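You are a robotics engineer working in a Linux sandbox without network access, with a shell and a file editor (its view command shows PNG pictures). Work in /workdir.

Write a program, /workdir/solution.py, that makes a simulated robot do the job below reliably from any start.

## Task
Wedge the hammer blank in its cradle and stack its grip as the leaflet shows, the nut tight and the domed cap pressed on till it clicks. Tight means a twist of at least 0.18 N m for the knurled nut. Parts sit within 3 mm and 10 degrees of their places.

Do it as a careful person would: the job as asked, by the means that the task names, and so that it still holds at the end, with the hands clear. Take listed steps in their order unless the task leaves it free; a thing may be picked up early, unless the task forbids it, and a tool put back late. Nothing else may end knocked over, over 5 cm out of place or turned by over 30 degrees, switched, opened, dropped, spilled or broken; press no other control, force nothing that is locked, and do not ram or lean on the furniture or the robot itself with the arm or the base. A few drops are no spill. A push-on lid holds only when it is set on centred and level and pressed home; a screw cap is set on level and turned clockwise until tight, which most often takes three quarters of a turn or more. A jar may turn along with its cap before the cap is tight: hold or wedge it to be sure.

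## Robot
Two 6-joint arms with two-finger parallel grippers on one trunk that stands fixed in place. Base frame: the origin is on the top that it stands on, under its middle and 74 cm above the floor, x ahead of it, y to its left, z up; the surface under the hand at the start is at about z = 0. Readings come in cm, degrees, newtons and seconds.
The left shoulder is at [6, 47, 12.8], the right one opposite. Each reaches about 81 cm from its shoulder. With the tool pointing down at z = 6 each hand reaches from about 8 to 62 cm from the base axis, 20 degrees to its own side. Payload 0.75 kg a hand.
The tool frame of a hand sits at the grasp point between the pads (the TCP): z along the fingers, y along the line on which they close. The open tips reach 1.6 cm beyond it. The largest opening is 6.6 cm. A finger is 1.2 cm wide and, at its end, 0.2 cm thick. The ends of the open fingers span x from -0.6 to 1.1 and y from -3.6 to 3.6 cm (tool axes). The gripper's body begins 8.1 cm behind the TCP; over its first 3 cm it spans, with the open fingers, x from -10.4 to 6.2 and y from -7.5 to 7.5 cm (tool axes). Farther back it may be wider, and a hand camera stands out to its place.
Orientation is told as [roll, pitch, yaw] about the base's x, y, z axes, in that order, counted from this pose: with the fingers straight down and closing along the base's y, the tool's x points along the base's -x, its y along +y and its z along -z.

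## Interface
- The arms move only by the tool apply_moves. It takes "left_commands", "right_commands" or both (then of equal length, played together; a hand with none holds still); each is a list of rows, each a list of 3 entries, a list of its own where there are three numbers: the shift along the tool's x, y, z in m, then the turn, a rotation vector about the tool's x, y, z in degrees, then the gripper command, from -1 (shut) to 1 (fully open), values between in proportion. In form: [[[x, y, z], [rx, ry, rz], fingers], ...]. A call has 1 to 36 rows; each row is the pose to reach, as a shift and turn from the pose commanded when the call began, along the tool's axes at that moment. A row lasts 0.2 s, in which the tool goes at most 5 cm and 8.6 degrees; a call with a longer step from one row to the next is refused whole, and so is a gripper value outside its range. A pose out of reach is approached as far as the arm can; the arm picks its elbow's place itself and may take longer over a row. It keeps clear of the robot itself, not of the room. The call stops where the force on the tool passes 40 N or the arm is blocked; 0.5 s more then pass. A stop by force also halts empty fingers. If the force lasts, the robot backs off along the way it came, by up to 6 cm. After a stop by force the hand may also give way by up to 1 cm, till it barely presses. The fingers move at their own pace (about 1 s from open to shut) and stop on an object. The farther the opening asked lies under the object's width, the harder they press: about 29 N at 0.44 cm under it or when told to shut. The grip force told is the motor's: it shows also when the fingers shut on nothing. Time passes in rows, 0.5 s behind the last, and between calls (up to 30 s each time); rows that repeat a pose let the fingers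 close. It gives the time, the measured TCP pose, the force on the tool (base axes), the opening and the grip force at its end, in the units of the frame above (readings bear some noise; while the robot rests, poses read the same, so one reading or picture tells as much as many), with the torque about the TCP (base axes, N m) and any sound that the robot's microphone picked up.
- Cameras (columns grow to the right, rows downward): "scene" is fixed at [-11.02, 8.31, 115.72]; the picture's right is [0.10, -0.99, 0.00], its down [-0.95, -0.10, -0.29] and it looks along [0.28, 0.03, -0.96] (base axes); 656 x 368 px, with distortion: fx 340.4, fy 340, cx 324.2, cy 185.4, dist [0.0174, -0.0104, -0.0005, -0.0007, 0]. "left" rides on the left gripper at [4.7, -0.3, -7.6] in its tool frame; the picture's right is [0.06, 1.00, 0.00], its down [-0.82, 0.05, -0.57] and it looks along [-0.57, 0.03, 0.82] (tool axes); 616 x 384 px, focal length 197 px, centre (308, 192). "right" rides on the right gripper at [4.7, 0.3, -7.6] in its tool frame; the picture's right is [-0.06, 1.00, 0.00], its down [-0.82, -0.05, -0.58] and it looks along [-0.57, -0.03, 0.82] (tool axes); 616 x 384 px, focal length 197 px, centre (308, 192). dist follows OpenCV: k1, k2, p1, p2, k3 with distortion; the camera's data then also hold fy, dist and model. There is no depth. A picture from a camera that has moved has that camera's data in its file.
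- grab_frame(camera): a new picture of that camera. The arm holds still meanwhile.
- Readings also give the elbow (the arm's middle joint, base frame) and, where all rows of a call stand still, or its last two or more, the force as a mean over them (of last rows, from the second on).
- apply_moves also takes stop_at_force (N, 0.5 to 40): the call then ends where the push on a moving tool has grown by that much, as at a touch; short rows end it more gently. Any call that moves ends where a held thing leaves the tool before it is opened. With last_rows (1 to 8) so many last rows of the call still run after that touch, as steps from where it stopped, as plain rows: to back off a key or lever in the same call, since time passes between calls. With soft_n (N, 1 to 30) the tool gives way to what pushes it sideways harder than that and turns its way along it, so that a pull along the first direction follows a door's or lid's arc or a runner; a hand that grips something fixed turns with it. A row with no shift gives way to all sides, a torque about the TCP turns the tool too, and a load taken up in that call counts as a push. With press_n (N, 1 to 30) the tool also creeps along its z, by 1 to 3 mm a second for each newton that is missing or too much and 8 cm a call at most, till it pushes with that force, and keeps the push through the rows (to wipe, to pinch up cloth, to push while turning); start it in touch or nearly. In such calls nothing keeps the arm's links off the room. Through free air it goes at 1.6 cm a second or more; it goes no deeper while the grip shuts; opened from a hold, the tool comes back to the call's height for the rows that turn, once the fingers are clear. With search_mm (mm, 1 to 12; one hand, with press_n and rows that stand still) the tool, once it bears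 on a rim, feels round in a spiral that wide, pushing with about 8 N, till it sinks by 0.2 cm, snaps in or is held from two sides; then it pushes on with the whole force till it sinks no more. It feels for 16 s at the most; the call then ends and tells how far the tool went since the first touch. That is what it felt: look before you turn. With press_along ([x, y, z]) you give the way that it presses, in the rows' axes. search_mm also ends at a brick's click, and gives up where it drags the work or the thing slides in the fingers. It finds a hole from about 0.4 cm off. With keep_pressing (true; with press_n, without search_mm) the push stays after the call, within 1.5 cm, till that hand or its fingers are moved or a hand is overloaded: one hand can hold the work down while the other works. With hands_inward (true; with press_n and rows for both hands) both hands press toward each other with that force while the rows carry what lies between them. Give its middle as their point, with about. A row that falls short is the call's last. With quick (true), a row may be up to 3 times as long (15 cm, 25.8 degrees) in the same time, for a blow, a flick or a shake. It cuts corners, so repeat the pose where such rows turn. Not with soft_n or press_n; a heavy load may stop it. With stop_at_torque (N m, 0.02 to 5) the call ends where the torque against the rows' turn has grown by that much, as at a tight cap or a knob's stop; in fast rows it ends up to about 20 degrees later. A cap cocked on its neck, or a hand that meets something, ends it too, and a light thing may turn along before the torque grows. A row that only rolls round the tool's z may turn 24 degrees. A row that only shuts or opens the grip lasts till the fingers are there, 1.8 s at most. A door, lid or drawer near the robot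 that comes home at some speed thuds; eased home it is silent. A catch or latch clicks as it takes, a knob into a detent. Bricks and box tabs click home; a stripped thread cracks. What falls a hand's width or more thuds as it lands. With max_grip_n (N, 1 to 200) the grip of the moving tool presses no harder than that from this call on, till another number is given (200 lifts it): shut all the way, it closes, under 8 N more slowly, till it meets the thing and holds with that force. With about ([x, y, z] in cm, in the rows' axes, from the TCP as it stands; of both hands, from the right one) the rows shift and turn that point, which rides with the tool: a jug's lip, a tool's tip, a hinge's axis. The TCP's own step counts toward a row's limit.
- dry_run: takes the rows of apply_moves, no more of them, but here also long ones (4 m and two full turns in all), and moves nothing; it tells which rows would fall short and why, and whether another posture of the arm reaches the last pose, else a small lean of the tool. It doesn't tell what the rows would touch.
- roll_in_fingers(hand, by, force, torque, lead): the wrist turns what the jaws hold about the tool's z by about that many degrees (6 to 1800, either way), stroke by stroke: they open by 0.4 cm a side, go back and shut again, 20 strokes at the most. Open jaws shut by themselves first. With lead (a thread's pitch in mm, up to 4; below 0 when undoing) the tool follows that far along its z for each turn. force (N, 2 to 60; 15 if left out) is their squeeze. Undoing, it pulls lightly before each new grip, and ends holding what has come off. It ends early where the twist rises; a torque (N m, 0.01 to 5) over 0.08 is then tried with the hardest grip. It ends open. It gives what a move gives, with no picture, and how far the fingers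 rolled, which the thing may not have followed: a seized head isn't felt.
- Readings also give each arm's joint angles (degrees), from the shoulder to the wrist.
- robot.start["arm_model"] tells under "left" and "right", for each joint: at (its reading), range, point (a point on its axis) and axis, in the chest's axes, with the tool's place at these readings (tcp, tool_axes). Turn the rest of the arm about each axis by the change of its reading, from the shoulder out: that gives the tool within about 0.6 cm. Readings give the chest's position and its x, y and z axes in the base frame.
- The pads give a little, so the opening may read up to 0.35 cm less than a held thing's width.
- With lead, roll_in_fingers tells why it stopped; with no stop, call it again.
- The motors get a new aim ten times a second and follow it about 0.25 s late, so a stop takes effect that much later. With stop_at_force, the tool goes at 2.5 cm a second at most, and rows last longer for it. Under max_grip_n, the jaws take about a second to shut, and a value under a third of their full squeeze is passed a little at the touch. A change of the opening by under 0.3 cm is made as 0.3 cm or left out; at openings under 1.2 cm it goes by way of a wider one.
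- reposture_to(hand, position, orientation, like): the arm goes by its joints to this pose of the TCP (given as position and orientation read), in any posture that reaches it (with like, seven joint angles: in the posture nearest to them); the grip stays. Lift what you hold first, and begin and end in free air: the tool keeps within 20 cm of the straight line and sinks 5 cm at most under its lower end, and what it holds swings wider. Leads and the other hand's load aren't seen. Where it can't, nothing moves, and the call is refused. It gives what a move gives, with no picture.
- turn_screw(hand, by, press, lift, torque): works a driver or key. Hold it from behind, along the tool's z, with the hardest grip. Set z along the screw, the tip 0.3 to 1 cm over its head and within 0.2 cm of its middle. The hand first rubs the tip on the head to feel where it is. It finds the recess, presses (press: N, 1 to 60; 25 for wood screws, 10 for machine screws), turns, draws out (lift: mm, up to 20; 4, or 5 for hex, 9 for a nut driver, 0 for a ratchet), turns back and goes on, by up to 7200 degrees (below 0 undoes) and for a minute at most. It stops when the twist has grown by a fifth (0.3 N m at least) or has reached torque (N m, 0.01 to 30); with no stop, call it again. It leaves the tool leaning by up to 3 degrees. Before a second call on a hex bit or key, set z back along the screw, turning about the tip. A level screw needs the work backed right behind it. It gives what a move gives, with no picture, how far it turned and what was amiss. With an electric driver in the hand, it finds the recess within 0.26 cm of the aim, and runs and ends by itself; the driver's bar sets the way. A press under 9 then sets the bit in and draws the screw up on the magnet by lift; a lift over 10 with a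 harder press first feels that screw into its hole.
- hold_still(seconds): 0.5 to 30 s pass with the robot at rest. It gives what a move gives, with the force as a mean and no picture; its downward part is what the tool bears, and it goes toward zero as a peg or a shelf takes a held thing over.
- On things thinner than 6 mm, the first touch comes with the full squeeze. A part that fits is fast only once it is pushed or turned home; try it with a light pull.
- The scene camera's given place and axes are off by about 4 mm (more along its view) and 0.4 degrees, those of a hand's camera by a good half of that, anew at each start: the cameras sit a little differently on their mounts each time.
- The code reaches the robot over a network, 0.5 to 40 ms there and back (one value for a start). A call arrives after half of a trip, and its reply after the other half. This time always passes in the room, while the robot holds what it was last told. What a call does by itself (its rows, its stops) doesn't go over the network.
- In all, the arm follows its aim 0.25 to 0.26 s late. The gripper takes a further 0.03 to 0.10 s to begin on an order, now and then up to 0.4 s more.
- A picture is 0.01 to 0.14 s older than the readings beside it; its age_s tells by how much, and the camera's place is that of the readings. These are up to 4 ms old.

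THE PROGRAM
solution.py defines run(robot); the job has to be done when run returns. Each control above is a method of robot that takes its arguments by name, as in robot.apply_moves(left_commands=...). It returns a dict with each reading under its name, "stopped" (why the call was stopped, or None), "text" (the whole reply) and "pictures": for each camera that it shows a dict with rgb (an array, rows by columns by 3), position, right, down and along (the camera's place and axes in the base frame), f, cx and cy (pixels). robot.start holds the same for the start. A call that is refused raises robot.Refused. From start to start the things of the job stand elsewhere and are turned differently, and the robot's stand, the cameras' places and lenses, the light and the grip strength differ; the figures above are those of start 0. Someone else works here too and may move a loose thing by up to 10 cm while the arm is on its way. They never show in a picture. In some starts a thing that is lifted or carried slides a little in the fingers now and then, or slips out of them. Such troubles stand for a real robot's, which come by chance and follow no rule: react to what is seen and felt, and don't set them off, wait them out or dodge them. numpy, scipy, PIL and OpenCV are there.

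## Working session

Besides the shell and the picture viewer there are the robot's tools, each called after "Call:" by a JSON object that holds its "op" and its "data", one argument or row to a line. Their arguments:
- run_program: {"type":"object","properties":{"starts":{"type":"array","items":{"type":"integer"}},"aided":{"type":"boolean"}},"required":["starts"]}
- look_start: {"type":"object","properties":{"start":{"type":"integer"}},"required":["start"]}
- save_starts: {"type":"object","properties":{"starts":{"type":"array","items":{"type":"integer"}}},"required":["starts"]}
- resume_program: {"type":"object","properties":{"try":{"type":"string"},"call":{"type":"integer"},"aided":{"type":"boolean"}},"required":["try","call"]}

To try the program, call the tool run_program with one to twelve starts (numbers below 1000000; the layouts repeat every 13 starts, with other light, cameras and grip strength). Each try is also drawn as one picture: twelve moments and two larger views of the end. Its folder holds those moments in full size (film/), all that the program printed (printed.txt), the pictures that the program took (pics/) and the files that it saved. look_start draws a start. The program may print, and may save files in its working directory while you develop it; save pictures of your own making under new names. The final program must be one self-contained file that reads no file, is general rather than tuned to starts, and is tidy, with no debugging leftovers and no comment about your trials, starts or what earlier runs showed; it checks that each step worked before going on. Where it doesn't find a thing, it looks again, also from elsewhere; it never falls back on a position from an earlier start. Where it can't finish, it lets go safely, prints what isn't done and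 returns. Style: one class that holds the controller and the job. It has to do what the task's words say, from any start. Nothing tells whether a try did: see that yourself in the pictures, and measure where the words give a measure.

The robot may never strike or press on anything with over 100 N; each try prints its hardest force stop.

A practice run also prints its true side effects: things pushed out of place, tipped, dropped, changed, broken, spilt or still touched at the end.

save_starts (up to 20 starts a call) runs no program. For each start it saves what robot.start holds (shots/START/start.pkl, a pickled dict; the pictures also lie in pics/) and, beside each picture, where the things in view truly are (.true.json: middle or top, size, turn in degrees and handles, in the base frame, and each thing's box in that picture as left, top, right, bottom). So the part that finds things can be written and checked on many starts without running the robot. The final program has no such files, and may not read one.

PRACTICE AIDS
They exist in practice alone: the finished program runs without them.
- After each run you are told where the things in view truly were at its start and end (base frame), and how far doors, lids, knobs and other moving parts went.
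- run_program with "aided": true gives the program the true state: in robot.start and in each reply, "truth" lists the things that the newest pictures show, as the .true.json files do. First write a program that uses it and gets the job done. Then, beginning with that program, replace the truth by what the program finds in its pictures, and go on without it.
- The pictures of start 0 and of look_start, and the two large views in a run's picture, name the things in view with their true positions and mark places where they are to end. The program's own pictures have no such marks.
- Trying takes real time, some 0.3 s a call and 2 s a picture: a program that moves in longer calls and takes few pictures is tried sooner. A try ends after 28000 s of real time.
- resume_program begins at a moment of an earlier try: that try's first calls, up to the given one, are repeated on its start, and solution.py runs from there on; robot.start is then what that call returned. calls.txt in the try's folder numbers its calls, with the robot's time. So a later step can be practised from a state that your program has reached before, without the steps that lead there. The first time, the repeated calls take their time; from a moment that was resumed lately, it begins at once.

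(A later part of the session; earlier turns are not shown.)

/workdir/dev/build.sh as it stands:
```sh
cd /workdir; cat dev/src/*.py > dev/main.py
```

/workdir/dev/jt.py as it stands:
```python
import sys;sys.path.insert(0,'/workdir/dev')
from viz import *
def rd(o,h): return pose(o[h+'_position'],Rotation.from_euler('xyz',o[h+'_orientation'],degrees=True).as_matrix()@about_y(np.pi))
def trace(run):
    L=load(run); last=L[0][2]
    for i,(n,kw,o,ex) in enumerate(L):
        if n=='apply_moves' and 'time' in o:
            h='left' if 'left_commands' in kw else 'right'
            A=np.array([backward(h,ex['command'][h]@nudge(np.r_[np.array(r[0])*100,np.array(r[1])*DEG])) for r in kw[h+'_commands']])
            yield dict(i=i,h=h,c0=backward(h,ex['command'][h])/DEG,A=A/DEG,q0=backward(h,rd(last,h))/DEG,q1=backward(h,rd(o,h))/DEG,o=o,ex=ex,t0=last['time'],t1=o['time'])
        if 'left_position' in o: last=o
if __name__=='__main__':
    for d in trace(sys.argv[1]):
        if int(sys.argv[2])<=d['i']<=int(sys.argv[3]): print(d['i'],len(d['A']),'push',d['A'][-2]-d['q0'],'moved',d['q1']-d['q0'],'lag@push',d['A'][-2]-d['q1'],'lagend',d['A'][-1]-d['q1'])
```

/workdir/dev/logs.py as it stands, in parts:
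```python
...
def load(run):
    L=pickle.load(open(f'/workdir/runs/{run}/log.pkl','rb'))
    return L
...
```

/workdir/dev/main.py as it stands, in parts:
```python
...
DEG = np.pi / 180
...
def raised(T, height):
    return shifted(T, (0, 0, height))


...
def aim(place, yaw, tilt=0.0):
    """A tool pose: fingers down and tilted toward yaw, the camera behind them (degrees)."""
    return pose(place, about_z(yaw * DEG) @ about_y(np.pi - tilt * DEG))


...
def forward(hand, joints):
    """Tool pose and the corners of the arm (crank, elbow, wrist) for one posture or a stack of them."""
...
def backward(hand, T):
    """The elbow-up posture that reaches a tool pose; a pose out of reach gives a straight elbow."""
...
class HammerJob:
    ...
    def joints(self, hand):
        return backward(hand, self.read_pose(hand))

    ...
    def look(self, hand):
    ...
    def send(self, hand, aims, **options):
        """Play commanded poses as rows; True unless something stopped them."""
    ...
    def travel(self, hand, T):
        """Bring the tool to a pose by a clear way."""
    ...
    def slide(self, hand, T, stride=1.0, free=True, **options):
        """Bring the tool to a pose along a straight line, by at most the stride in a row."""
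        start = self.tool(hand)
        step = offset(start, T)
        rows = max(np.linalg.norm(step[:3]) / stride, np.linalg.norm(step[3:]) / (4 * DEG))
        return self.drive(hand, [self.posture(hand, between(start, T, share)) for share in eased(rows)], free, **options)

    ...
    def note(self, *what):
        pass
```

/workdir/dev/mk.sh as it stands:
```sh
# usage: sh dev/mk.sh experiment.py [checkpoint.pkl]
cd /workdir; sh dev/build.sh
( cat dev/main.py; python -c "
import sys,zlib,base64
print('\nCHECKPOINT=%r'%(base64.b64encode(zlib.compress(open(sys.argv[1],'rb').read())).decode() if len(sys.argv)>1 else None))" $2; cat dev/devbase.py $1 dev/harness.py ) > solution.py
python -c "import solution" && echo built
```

```bash
cd /workdir && grep -v "fit\|settle" runs/009_start0/notes.txt
```

```text
35 71s runup 0.50 rows 4 learn 0 relax 1 [[1.0, 0.6, 1.0], [0.2, 0.5, 2.2], [-0.4, 1.5, 0.7], [0.4, 0.7, 1.8], [0.1, 0.6, 1.8]]
40 81s runup 0.50 rows 4 learn 1 relax 1 [[-0.0, 2.3, 1.3], [-0.6, -2.0, -0.1], [0.6, 0.9, -0.1], [0.5, -0.9, 0.6], [-1.6, -0.3, -0.7]]
45 94s runup 1 rows 6 learn 0 relax 1 [[0.2, -0.2, 1.8], [-0.3, 1.1, 1.5], [0.2, 1.1, 1.7], [0.4, 1.3, 1.2], [1.3, 0.5, 1.6]]
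50 107s runup 1 rows 6 learn 1 relax 1 [[-1.1, 0.4, 0.8], [1.5, 0.4, 0.8], [-1.9, -0.4, -0.6], [-0.0, 0.9, -0.4], [1.5, -0.9, 0.7]]
55 116s runup 0.50 rows 4 learn 1 relax 0 [[-0.8, 0.4, 0.5], [0.8, -0.3, 1.0], [-0.8, -0.2, -0.2], [0.2, 0.6, 0.0], [0.3, -0.5, 0.4]]
60 126s runup 1 rows 3 learn 1 relax 1 [[-0.5, 0.1, 1.8], [-0.3, 0.5, -0.1], [1.3, 0.0, 0.4], [-0.2, 0.4, -0.2], [1.2, -0.9, -0.5]]
65 138s runup 0.30 rows 6 learn 1 relax 1 [[0.3, 0.9, 1.6], [-0.5, 0.1, 0.3], [-0.3, 0.3, -0.8], [0.1, 0.2, -0.1], [-0.9, 0.5, -0.5]]
66 141s hold [-0.05 -0.54 -0.15]
67 143s hold [-0.15 -0.64 -0.05]
68 146s hold [-0.15 -0.74 -0.06]
87 179s runup 0.50 rows 4 learn 0 relax 1 [[1.2, -0.6, -1.5], [-0.2, -0.0, -1.9], [-1.3, 0.2, -1.3], [-1.9, -0.7, -2.4], [-1.1, 1.5, -3.5]]
92 189s runup 0.50 rows 4 learn 1 relax 1 [[0.1, -0.6, -2.0], [-0.3, 0.9, -0.4], [-1.4, 1.7, -1.9], [0.7, 0.8, -1.5], [1.2, -2.8, 0.7]]
97 202s runup 1 rows 6 learn 0 relax 1 [[-0.1, 0.6, 0.2], [0.9, 0.5, -0.1], [0.3, 0.9, -0.2], [0.6, 0.1, -0.9], [0.3, 0.1, -0.9]]
102 215s runup 1 rows 6 learn 1 relax 1 [[-0.2, -0.7, -0.8], [1.2, 0.7, 0.8], [-2.0, -2.3, -1.0], [-0.5, 2.2, 0.4], [0.1, -0.3, -0.3]]
107 224s runup 0.50 rows 4 learn 1 relax 0 [[-0.3, -0.9, -1.5], [-0.2, -0.5, -1.1], [-0.4, 1.3, -1.5], [0.3, -1.0, 0.1], [0.8, 0.1, 0.7]]
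112 234s runup 1 rows 3 learn 1 relax 1 [[0.0, -1.1, -0.8], [0.7, 1.0, 0.6], [-0.5, 1.5, -0.5], [1.1, -2.1, 0.9], [0.1, -0.1, -0.8]]
117 246s runup 0.30 rows 6 learn 1 relax 1 [[0.4, 1.6, -1.9], [-0.8, -1.4, 0.3], [0.3, -0.9, -0.7], [0.1, -1.0, 0.4], [-0.1, 2.0, -0.2]]
118 249s hold [-0.1   1.91 -0.12]
119 251s hold [-0.11  1.54 -0.04]
120 254s hold [-0.11  1.44 -0.04]
```

```bash
cd /workdir && python - <<'E'
import sys;sys.path.insert(0,'dev')
from jt import *
for d in trace('009_start0'):
    if 4<=d['i']<=8 or 14<=d['i']<=18 or 24<=d['i']<=28: print(d['i']+27,'q',d['q1'],'lag@push',d['A'][-2]-d['q1'],d['o']['left_joint angles'],d['o']['left_wrist_force'])
L=load('009_start0')
for i in range(38,42): o=L[i][2]; print(o['time'],o['left_position'],o['left_orientation'],o['left_elbow'],backward('left',rd(o,'left'))/DEG)
E
```

```text
31 q [-70.     1.07  92.76  -6.51  73.17  21.07] lag@push [-0.12 -0.51 -0.28  0.49 -0.14 -0.22] [70.0, 1.0, 0.0, 92.8, 6.5, 73.1, -21.1] [0.8, -0.2, -0.9]
32 q [-70.18   1.07  92.52  -6.34  73.46  20.92] lag@push [ 0.06 -0.51 -0.03  0.33 -0.43 -0.07] [70.2, 1.1, 0.0, 92.5, 6.4, 73.5, -21.0] [-1.1, 1.6, -0.3]
33 q [-70.14   1.04  92.82  -6.48  73.46  21.01] lag@push [ 0.03 -0.47 -0.33  0.46 -0.43 -0.16] [70.1, 1.0, 0.0, 92.9, 6.5, 73.4, -21.1] [-1.3, 4.6, -2.1]
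34 q [-70.18   0.94  92.76  -6.26  73.21  20.81] lag@push [ 0.06 -0.38 -0.28  0.25 -0.17  0.04] [70.2, 0.9, 0.0, 92.8, 6.3, 73.1, -20.9] [0.2, 2.8, -0.2]
35 q [-70.13   1.07  92.6   -6.45  73.43  21.  ] lag@push [ 0.02 -0.51 -0.11  0.44 -0.39 -0.15] [70.1, 1.1, 0.0, 92.7, 6.5, 73.4, -21.1] [-1.0, 1.5, 0.0]
41 q [-70.27   1.15  92.5   -6.2   73.35  20.69] lag@push [ 0.15 -0.59 -0.01  0.19 -0.32  0.16] [70.3, 1.2, 0.0, 92.5, 6.2, 73.4, -20.7] [0.2, 0.7, 0.0]
42 q [-70.22   0.94  92.81  -6.34  73.3   20.89] lag@push [ 0.1  -0.38 -0.33  0.32 -0.27 -0.04] [70.3, 1.0, 0.0, 92.8, 6.3, 73.3, -20.9] [-0.6, 1.5, -1.3]
43 q [-70.07   1.    92.71  -6.52  73.41  20.89] lag@push [-0.05 -0.44 -0.22  0.5  -0.38 -0.05] [70.1, 1.1, 0.0, 92.7, 6.4, 73.5, -20.9] [-0.5, 2.1, -0.8]
44 q [-70.16   0.93  92.88  -6.26  73.21  20.94] lag@push [ 0.04 -0.37 -0.39  0.24 -0.18 -0.09] [70.2, 1.0, 0.0, 92.9, 6.3, 73.3, -21.0] [-0.8, 3.7, -1.4]
45 q [-70.05   0.97  92.78  -6.31  73.07  20.86] lag@push [-0.07 -0.41 -0.3   0.29 -0.03 -0.01] [70.0, 1.0, 0.0, 92.8, 6.3, 73.0, -20.9] [0.8, 2.0, -1.0]
51 q [-70.39   1.    92.93  -6.19  73.06  20.6 ] lag@push [ 0.1  -0.6  -0.61  0.    0.14  0.08] [70.4, 1.1, 0.0, 92.9, 6.2, 73.1, -20.7] [0.3, -1.8, 2.5]
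52 q [-70.04   1.37  92.37  -6.52  73.48  21.01] lag@push [-0.08 -0.67 -0.35  0.18 -0.02 -0.29] [70.1, 1.5, 0.0, 92.3, 6.5, 73.5, -21.0] [-0.7, 0.5, 1.4]
53 q [-70.31   1.38  92.56  -6.42  73.45  20.45] lag@push [-0.   -0.74 -0.28  0.25 -0.15 -0.09] [70.3, 1.4, 0.0, 92.6, 6.4, 73.4, -20.5] [-0.9, -0.3, 2.1]
54 q [-70.18   1.21  92.75  -6.33  73.31  20.75] lag@push [-0.05 -0.65 -0.39  0.25 -0.14 -0.19] [70.2, 1.3, 0.0, 92.7, 6.3, 73.3, -20.8] [-0.9, -0.8, 1.1]
55 q [-70.09   1.1   92.88  -6.59  72.83  20.74] lag@push [-0.19 -0.45 -0.64  0.5   0.35 -0.28] [70.1, 1.2, 0.0, 92.9, 6.5, 72.9, -20.8] [-0.3, -1.1, 2.9]
138.3 [17.78, 7.77, 21.16] [-1.5, -13.9, -89.6] [8.21, 40.8, 42.7] [-70.38   1.28  92.72  -6.22  73.42  20.52]
140.9 [17.86, 7.67, 21.19] [-1.3, -14.2, -89.3] [8.21, 40.8, 42.7] [-70.4    1.26  92.73  -6.05  73.05  20.17]
143.4 [17.85, 7.66, 21.2] [-1.3, -14.2, -89.4] [8.21, 40.8, 42.7] [-70.41   1.28  92.69  -6.08  73.08  20.26]
145.9 [17.85, 7.65, 21.2] [-1.3, -14.2, -89.4] [8.21, 40.8, 42.7] [-70.42   1.3   92.67  -6.07  73.08  20.25]
```

```bash
cd /workdir && cat > dev/e5.py <<'E'
import time
class Dev(DevBase):
    def show(s,tag,h,ref):
        s.note(tag,(s.joints(h)-ref)/DEG,s.reply[h+'_elbow'],s.reply[h+'_position'])
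    def main(s):
        h='left'; T=aim((17.8,8,21),-90,12)
        s.travel(h,T); s.slide(h,raised(T,1.5)); s.slide(h,T)
        ref=s.joints(h); c=backward(h,s.command[h])
        for k in range(3): s.send(h,[s.command[h]]); s.show('same',h,ref)
        for k in range(2): s.reply=s.robot.hold_still(seconds=.5); s.show('hold',h,ref)
        for j in (0,3,4):
            for a in (.15,.3,.4,.5,.6,.7,.8,.6,.4,.2,.1,0,-.1,-.2,-.3,-.4,0):
                s.send(h,[forward(h,c+np.eye(6)[j]*a*DEG)[0]]); s.show('j%d %.2f'%(j,a),h,ref)
        for rep in range(2):
            s.send(h,list(forward(h,np.array([c-1*DEG,c-1*DEG,c-.5*DEG,c,c+.3*DEG]))[0])); s.show('run',h,ref)
            for k in range(5):
                time.sleep(.1); v=s.look(h); s.note('  cam',(v.joints-ref)/DEG)
            for k in range(2): s.send(h,[s.command[h]]); s.show('same',h,ref)
E
sh dev/mk.sh dev/e5.py runs/008_start0/cp_blank_27.pkl
```

```text
built
```

Call:
{"op": "resume_program", "data": {
  "try": "008_start0",
  "call": 27
}}

```text
start 0: the program ran to its end; ended at 110 s after 75 calls; force stops 0; side effects: none; picture: runs/010_start0/film.png
truly, at the start (base frame, cm): forged hammer blank middle [32.8, 23.6, 9.4], turned -85.0 degrees; oak wedge middle [27.5, 0.5, 2.3], turned -88.0 degrees; brass guard middle [1.3, -15.9, 0.4], turned -136.0 degrees; horn spacer middle [1.9, 18.5, 0.5], turned -65.0 degrees; fiber spacer middle [21.9, -11.4, 0.4], turned -127.0 degrees; leather washer middle [22.6, 41.6, 0.6], turned -90.0 degrees; leather washer middle [10.6, -0.8, 0.6], turned -78.0 degrees; bone ring middle [-0.7, 26.7, 0.6], turned -66.0 degrees; leather washer middle [16.4, -25.2, 0.6], turned -62.0 degrees; leather washer middle [11.1, 22.4,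 0.6], turned -142.0 degrees; fiber spacer middle [19.0, 36.3, 0.4], turned -75.0 degrees; horn spacer middle [0.9, -10.0, 0.5], turned -97.0 degrees; steel pommel middle [25.0, 26.4, 0.5], turned -134.0 degrees; knurled nut middle [22.7, -2.9, 0.6], turned -61.0 degrees; domed cap middle [22.6, -20.9, 0.8], turned -70.0 degrees; mug middle [49.0, -39.5, 4.8], turned -99.0 degrees
truly, at the end (base frame, cm): forged hammer blank middle [32.8, 23.6, 9.4], turned -85.0 degrees; oak wedge middle [27.5, 0.5, 2.3], turned -88.0 degrees; brass guard middle [1.3, -15.9, 0.4], turned -136.0 degrees; horn spacer middle [1.9, 18.5, 0.5], turned -65.0 degrees; fiber spacer middle [21.9, -11.4, 0.4], turned -127.0 degrees; leather washer middle [10.6, -0.8, 0.6], turned -78.0 degrees; bone ring middle [-0.7, 26.7, 0.6], turned -66.0 degrees; leather washer middle [16.4, -25.2, 0.6], turned -62.0 degrees; leather washer middle [11.1, 22.4, 0.6], turned -142.0 degrees; fiber spacer middle [19.0, 36.3, 0.4], turned -75.0 degrees; horn spacer middle [0.9, -10.0, 0.5], turned -97.0 degrees; knurled nut middle [22.7, -2.9, 0.6], turned -61.0 degrees; domed cap middle [22.6, -20.9, 0.8], turned -70.0 degrees; grip chart middle [40.1, -17.6, 13.3], turned -105.0 degrees; mug middle [49.0, -39.5, 4.8], turned -99.0 degrees; leaflet middle [47.3, 19.3, 13.3], turned -92.0 degrees
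calls 75 real 47 cpu 1
```

```bash
cd /workdir && cut -c1-135 runs/010_start0/notes.txt | sed 's/  */ /g'
```

```text
31 61s same [ 0.01 0.01 -0.03 -0. 0.02 0.01] [8.2, 40.8, 42.68] [17.7, 7.71, 21.29]
32 62s same [ 0.03 -0.06 0.05 -0.04 -0.08 0.05] [8.2, 40.8, 42.68] [17.7, 7.71, 21.3]
33 62s same [ 0.03 -0.06 0.03 -0.04 -0.06 0.04] [8.2, 40.8, 42.68] [17.7, 7.71, 21.31]
34 63s hold [ 0.03 -0.06 0.01 -0.04 -0.04 0.04] [8.2, 40.8, 42.68] [17.7, 7.71, 21.32]
35 64s hold [ 0.03 -0.06 -0.01 -0.04 -0.02 0.04] [8.2, 40.8, 42.68] [17.7, 7.71, 21.33]
36 65s j0 0.15 [ 0.02 -0.02 -0.07 -0. 0.09 0.01] [8.2, 40.8, 42.68] [17.7, 7.72, 21.33]
37 66s j0 0.30 [ 0.03 -0.04 -0.05 -0. 0.09 0.02] [8.2, 40.8, 42.68] [17.7, 7.73, 21.33]
38 66s j0 0.40 [ 0.06 -0.06 -0.02 0.09 0.05 0.02] [8.2, 40.8, 42.68] [17.75, 7.75, 21.33]
39 67s j0 0.50 [ 0.18 -0.03 -0.08 0.08 0.08 0.05] [8.2, 40.8, 42.68] [17.84, 7.76, 21.34]
40 68s j0 0.60 [ 0.29 -0.09 -0.03 0.08 0.09 0.05] [8.2, 40.8, 42.68] [17.9, 7.81, 21.35]
41 69s j0 0.70 [ 0.58 -0.09 -0. -0.13 0.03 0.01] [8.29, 40.8, 42.71] [18.04, 7.84, 21.35]
42 70s j0 0.80 [ 0.58 -0.13 0.06 0.07 -0.06 -0.04] [8.29, 40.8, 42.71] [18.1, 7.86, 21.34]
43 70s j0 0.60 [ 0.57 -0.09 -0. 0.15 0.04 -0.27] [8.29, 40.8, 42.71] [18.12, 7.87, 21.34]
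44 71s j0 0.40 [ 0.58 -0.16 0.08 -0.02 0.08 -0.32] [8.29, 40.8, 42.71] [18.05, 7.9, 21.34]
45 72s j0 0.20 [ 0.6 -0.12 0.03 -0.06 -0.21 -0.18] [8.29, 40.8, 42.71] [18.1, 7.79, 21.37]
46 73s j0 0.10 [ 0.44 -0.1 -0.04 -0.08 -0.26 -0.23] [8.2, 40.82, 42.71] [18.0, 7.71, 21.4]
47 73s j0 0.00 [ 0.43 -0.11 -0.03 -0.08 -0.26 -0.25] [8.2, 40.82, 42.71] [17.99, 7.71, 21.4]
48 74s j0 -0.10 [ 0.21 -0.16 0.07 -0.08 -0.32 -0.26] [8.2, 40.82, 42.71] [17.83, 7.69, 21.38]
49 75s j0 -0.20 [-0.01 -0.15 0.04 0.03 -0.33 -0.31] [8.2, 40.82, 42.71] [17.72, 7.64, 21.39]
50 76s j0 -0.30 [-0. -0.15 0.02 -0.33 -0.29 -0.1 ] [8.2, 40.82, 42.71] [17.61, 7.61, 21.41]
51 76s j0 -0.40 [-0.01 -0.18 0.05 -0.33 -0.3 -0.11] [8.2, 40.82, 42.71] [17.6, 7.62, 21.41]
52 77s j0 0.00 [-0.03 -0.19 0.11 -0.26 -0.47 -0.14] [8.2, 40.82, 42.71] [17.62, 7.59, 21.4]
53 78s j3 0.15 [-0.03 -0.21 0.14 -0.26 -0.49 -0.14] [8.2, 40.82, 42.71] [17.62, 7.6, 21.39]
54 79s j3 0.30 [ 0.02 -0.21 0.17 -0.12 -0.03 -0.05] [8.2, 40.82, 42.71] [17.64, 7.78, 21.33]
55 79s j3 0.40 [ 0.02 -0.21 0.17 -0.12 -0.03 -0.05] [8.2, 40.82, 42.71] [17.64, 7.78, 21.33]
56 80s j3 0.50 [ 0.03 -0.2 0.14 0.46 -0.1 -0.01] [8.2, 40.82, 42.71] [17.84, 7.81, 21.33]
57 81s j3 0.60 [ 0.03 -0.21 0.14 0.46 -0.09 -0.01] [8.2, 40.82, 42.71] [17.84, 7.82, 21.34]
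58 82s j3 0.70 [-0.02 -0.24 0.17 0.57 -0.13 -0.09] [8.2, 40.82, 42.71] [17.84, 7.82, 21.34]
59 82s j3 0.80 [-0.02 -0.24 0.17 0.57 -0.13 -0.09] [8.2, 40.82, 42.71] [17.84, 7.82, 21.34]
60 83s j3 0.60 [-0. -0.23 0.16 0.57 -0.13 -0.07] [8.2, 40.82, 42.71] [17.85, 7.82, 21.34]
61 84s j3 0.40 [-0. -0.23 0.16 0.57 -0.13 -0.07] [8.21, 40.88, 42.69] [17.85, 7.82, 21.34]
62 85s j3 0.20 [-0.03 -0.2 0.09 0.4 -0.03 -0.15] [8.21, 40.88, 42.69] [17.78, 7.8, 21.36]
63 85s j3 0.10 [ 0.03 -0.2 0.07 0.29 0.03 -0.07] [8.21, 40.88, 42.69] [17.78, 7.81, 21.37]
64 86s j3 0.00 [ 0.02 -0.23 0.11 0.16 -0.04 -0.04] [8.21, 40.88, 42.69] [17.73, 7.79, 21.38]
65 87s j3 -0.10 [ 0.02 -0.23 0.11 0.16 -0.04 -0.04] [8.21, 40.88, 42.69] [17.73, 7.79, 21.38]
66 88s j3 -0.20 [ 0.04 -0.19 0.03 -0.02 0.05 -0.07] [8.21, 40.88, 42.69] [17.69, 7.77, 21.39]
67 88s j3 -0.30 [ 0.03 -0.23 0.11 -0.05 -0.07 -0.06] [8.21, 40.88, 42.69] [17.68, 7.76, 21.39]
68 89s j3 -0.40 [ 0.03 -0.22 0.05 -0.25 0.04 -0.01] [8.21, 40.88, 42.69] [17.61, 7.75, 21.41]
69 90s j3 0.00 [-0. -0.23 0.07 -0.24 0.03 -0.04] [8.21, 40.88, 42.69] [17.59, 7.75, 21.41]
70 91s j4 0.15 [ 0.03 -0.24 0.08 -0.25 0.04 -0.01] [8.21, 40.88, 42.69] [17.61, 7.76, 21.41]
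71 91s j4 0.30 [ 0.03 -0.23 0.23 -0.25 -0.13 0.02] [8.21, 40.88, 42.69] [17.61, 7.76, 21.32]
72 92s j4 0.40 [ 0.04 -0.24 0.27 -0.26 -0.15 0.02] [8.21, 40.88, 42.69] [17.61, 7.77, 21.31]
73 93s j4 0.50 [ 0.04 -0.26 0.33 0. 0.25 0.03] [8.21, 40.88, 42.69] [17.63, 7.95, 21.25]
74 94s j4 0.60 [ 0.03 -0.24 0.28 0.04 0.37 0.01] [8.21, 40.88, 42.69] [17.63, 7.97, 21.25]
75 94s j4 0.70 [ 0.02 -0.3 0.35 -0.13 0.42 -0.05] [8.21, 40.88, 42.69] [17.55, 8.0, 21.26]
76 95s j4 0.80 [ 0.07 -0.28 0.31 -0.24 0.49 0.03] [8.21, 40.88, 42.69] [17.55, 8.0, 21.27]
77 96s j4 0.60 [ 0.07 -0.28 0.31 -0.24 0.49 0.03] [8.21, 40.88, 42.69] [17.55, 8.0, 21.27]
78 96s j4 0.40 [ 0.03 -0.31 0.35 -0.18 0.03 -0.02] [8.21, 40.88, 42.69] [17.59, 7.87, 21.3]
79 97s j4 0.20 [ 0.03 -0.27 0.28 -0.18 0.06 -0.02] [8.21, 40.88, 42.69] [17.6, 7.85, 21.31]
80 98s j4 0.10 [ 0.04 -0.25 0.23 -0.18 0.08 -0.01] [8.21, 40.88, 42.69] [17.61, 7.84, 21.32]
81 99s j4 0.00 [ 0.01 -0.27 0.24 -0.14 0.18 -0.05] [8.21, 40.88, 42.69] [17.59, 7.88, 21.32]
82 100s j4 -0.10 [ 0.03 -0.29 0.26 -0.15 -0.12 -0.02] [8.21, 40.88, 42.69] [17.63, 7.79, 21.35]
83 100s j4 -0.20 [ 0.05 -0.27 0.23 -0.2 -0.21 0.02] [8.21, 40.88, 42.69] [17.65, 7.75, 21.36]
84 101s j4 -0.30 [ 0.05 -0.27 0.21 -0.2 -0.19 0.01] [8.21, 40.88, 42.69] [17.65, 7.75, 21.37]
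85 102s j4 -0.40 [ 0.07 -0.26 0.2 -0.2 -0.18 0.03] [8.21, 40.88, 42.69] [17.66, 7.75, 21.37]
86 102s j4 0.00 [ 0.09 -0.32 0.27 -0.24 -0.29 0.06] [8.21, 40.88, 42.69] [17.66, 7.75, 21.38]
87 104s run [ 0.23 -0.66 0.4 0.1 -0.2 0.18] [8.1, 41.08, 42.69] [17.82, 7.94, 21.52]
88 104s cam [ 0.26 -0.72 0.45 -0.03 -0.22 0.24]
89 104s cam [ 0.27 -0.74 0.47 -0.02 -0.22 0.24]
90 104s cam [ 0.27 -0.74 0.47 -0.02 -0.21 0.24]
91 104s cam [ 0.27 -0.73 0.48 -0.02 -0.22 0.24]
92 104s cam [ 0.27 -0.73 0.48 -0.02 -0.21 0.24]
93 106s same [ 0.24 -0.64 0.46 0.13 -0.18 0.19] [8.1, 41.08, 42.69] [17.83, 7.97, 21.47]
94 106s same [ 0.25 -0.68 0.5 0.13 -0.19 0.2 ] [8.1, 41.08, 42.69] [17.83, 7.99, 21.47]
95 108s run [ 0.14 -0.75 0.37 0.1 -0.3 -0.11] [8.1, 41.08, 42.69] [17.77, 7.89, 21.61]
96 108s cam [ 0.09 -0.83 0.46 0.06 -0.31 -0.2 ]
97 108s cam [ 0.12 -0.74 0.43 0.05 -0.29 -0.15]
98 108s cam [ 0.12 -0.72 0.45 0.05 -0.29 -0.15]
99 108s cam [ 0.12 -0.72 0.45 0.05 -0.28 -0.15]
100 108s cam [ 0.12 -0.72 0.44 0.05 -0.28 -0.16]
101 109s same [ 0.11 -0.69 0.46 0.17 -0.26 -0.15] [8.1, 41.08, 42.69] [17.76, 7.93, 21.51]
102 110s same [ 0.13 -0.7 0.51 0.17 -0.3 -0.12] [8.1, 41.08, 42.69] [17.77, 7.94, 21.49]
```

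```bash
cd /workdir && python dev/pics.py 008_start0 3 7 260,340,260,360 39 48 55
```

```text
(no output)
```

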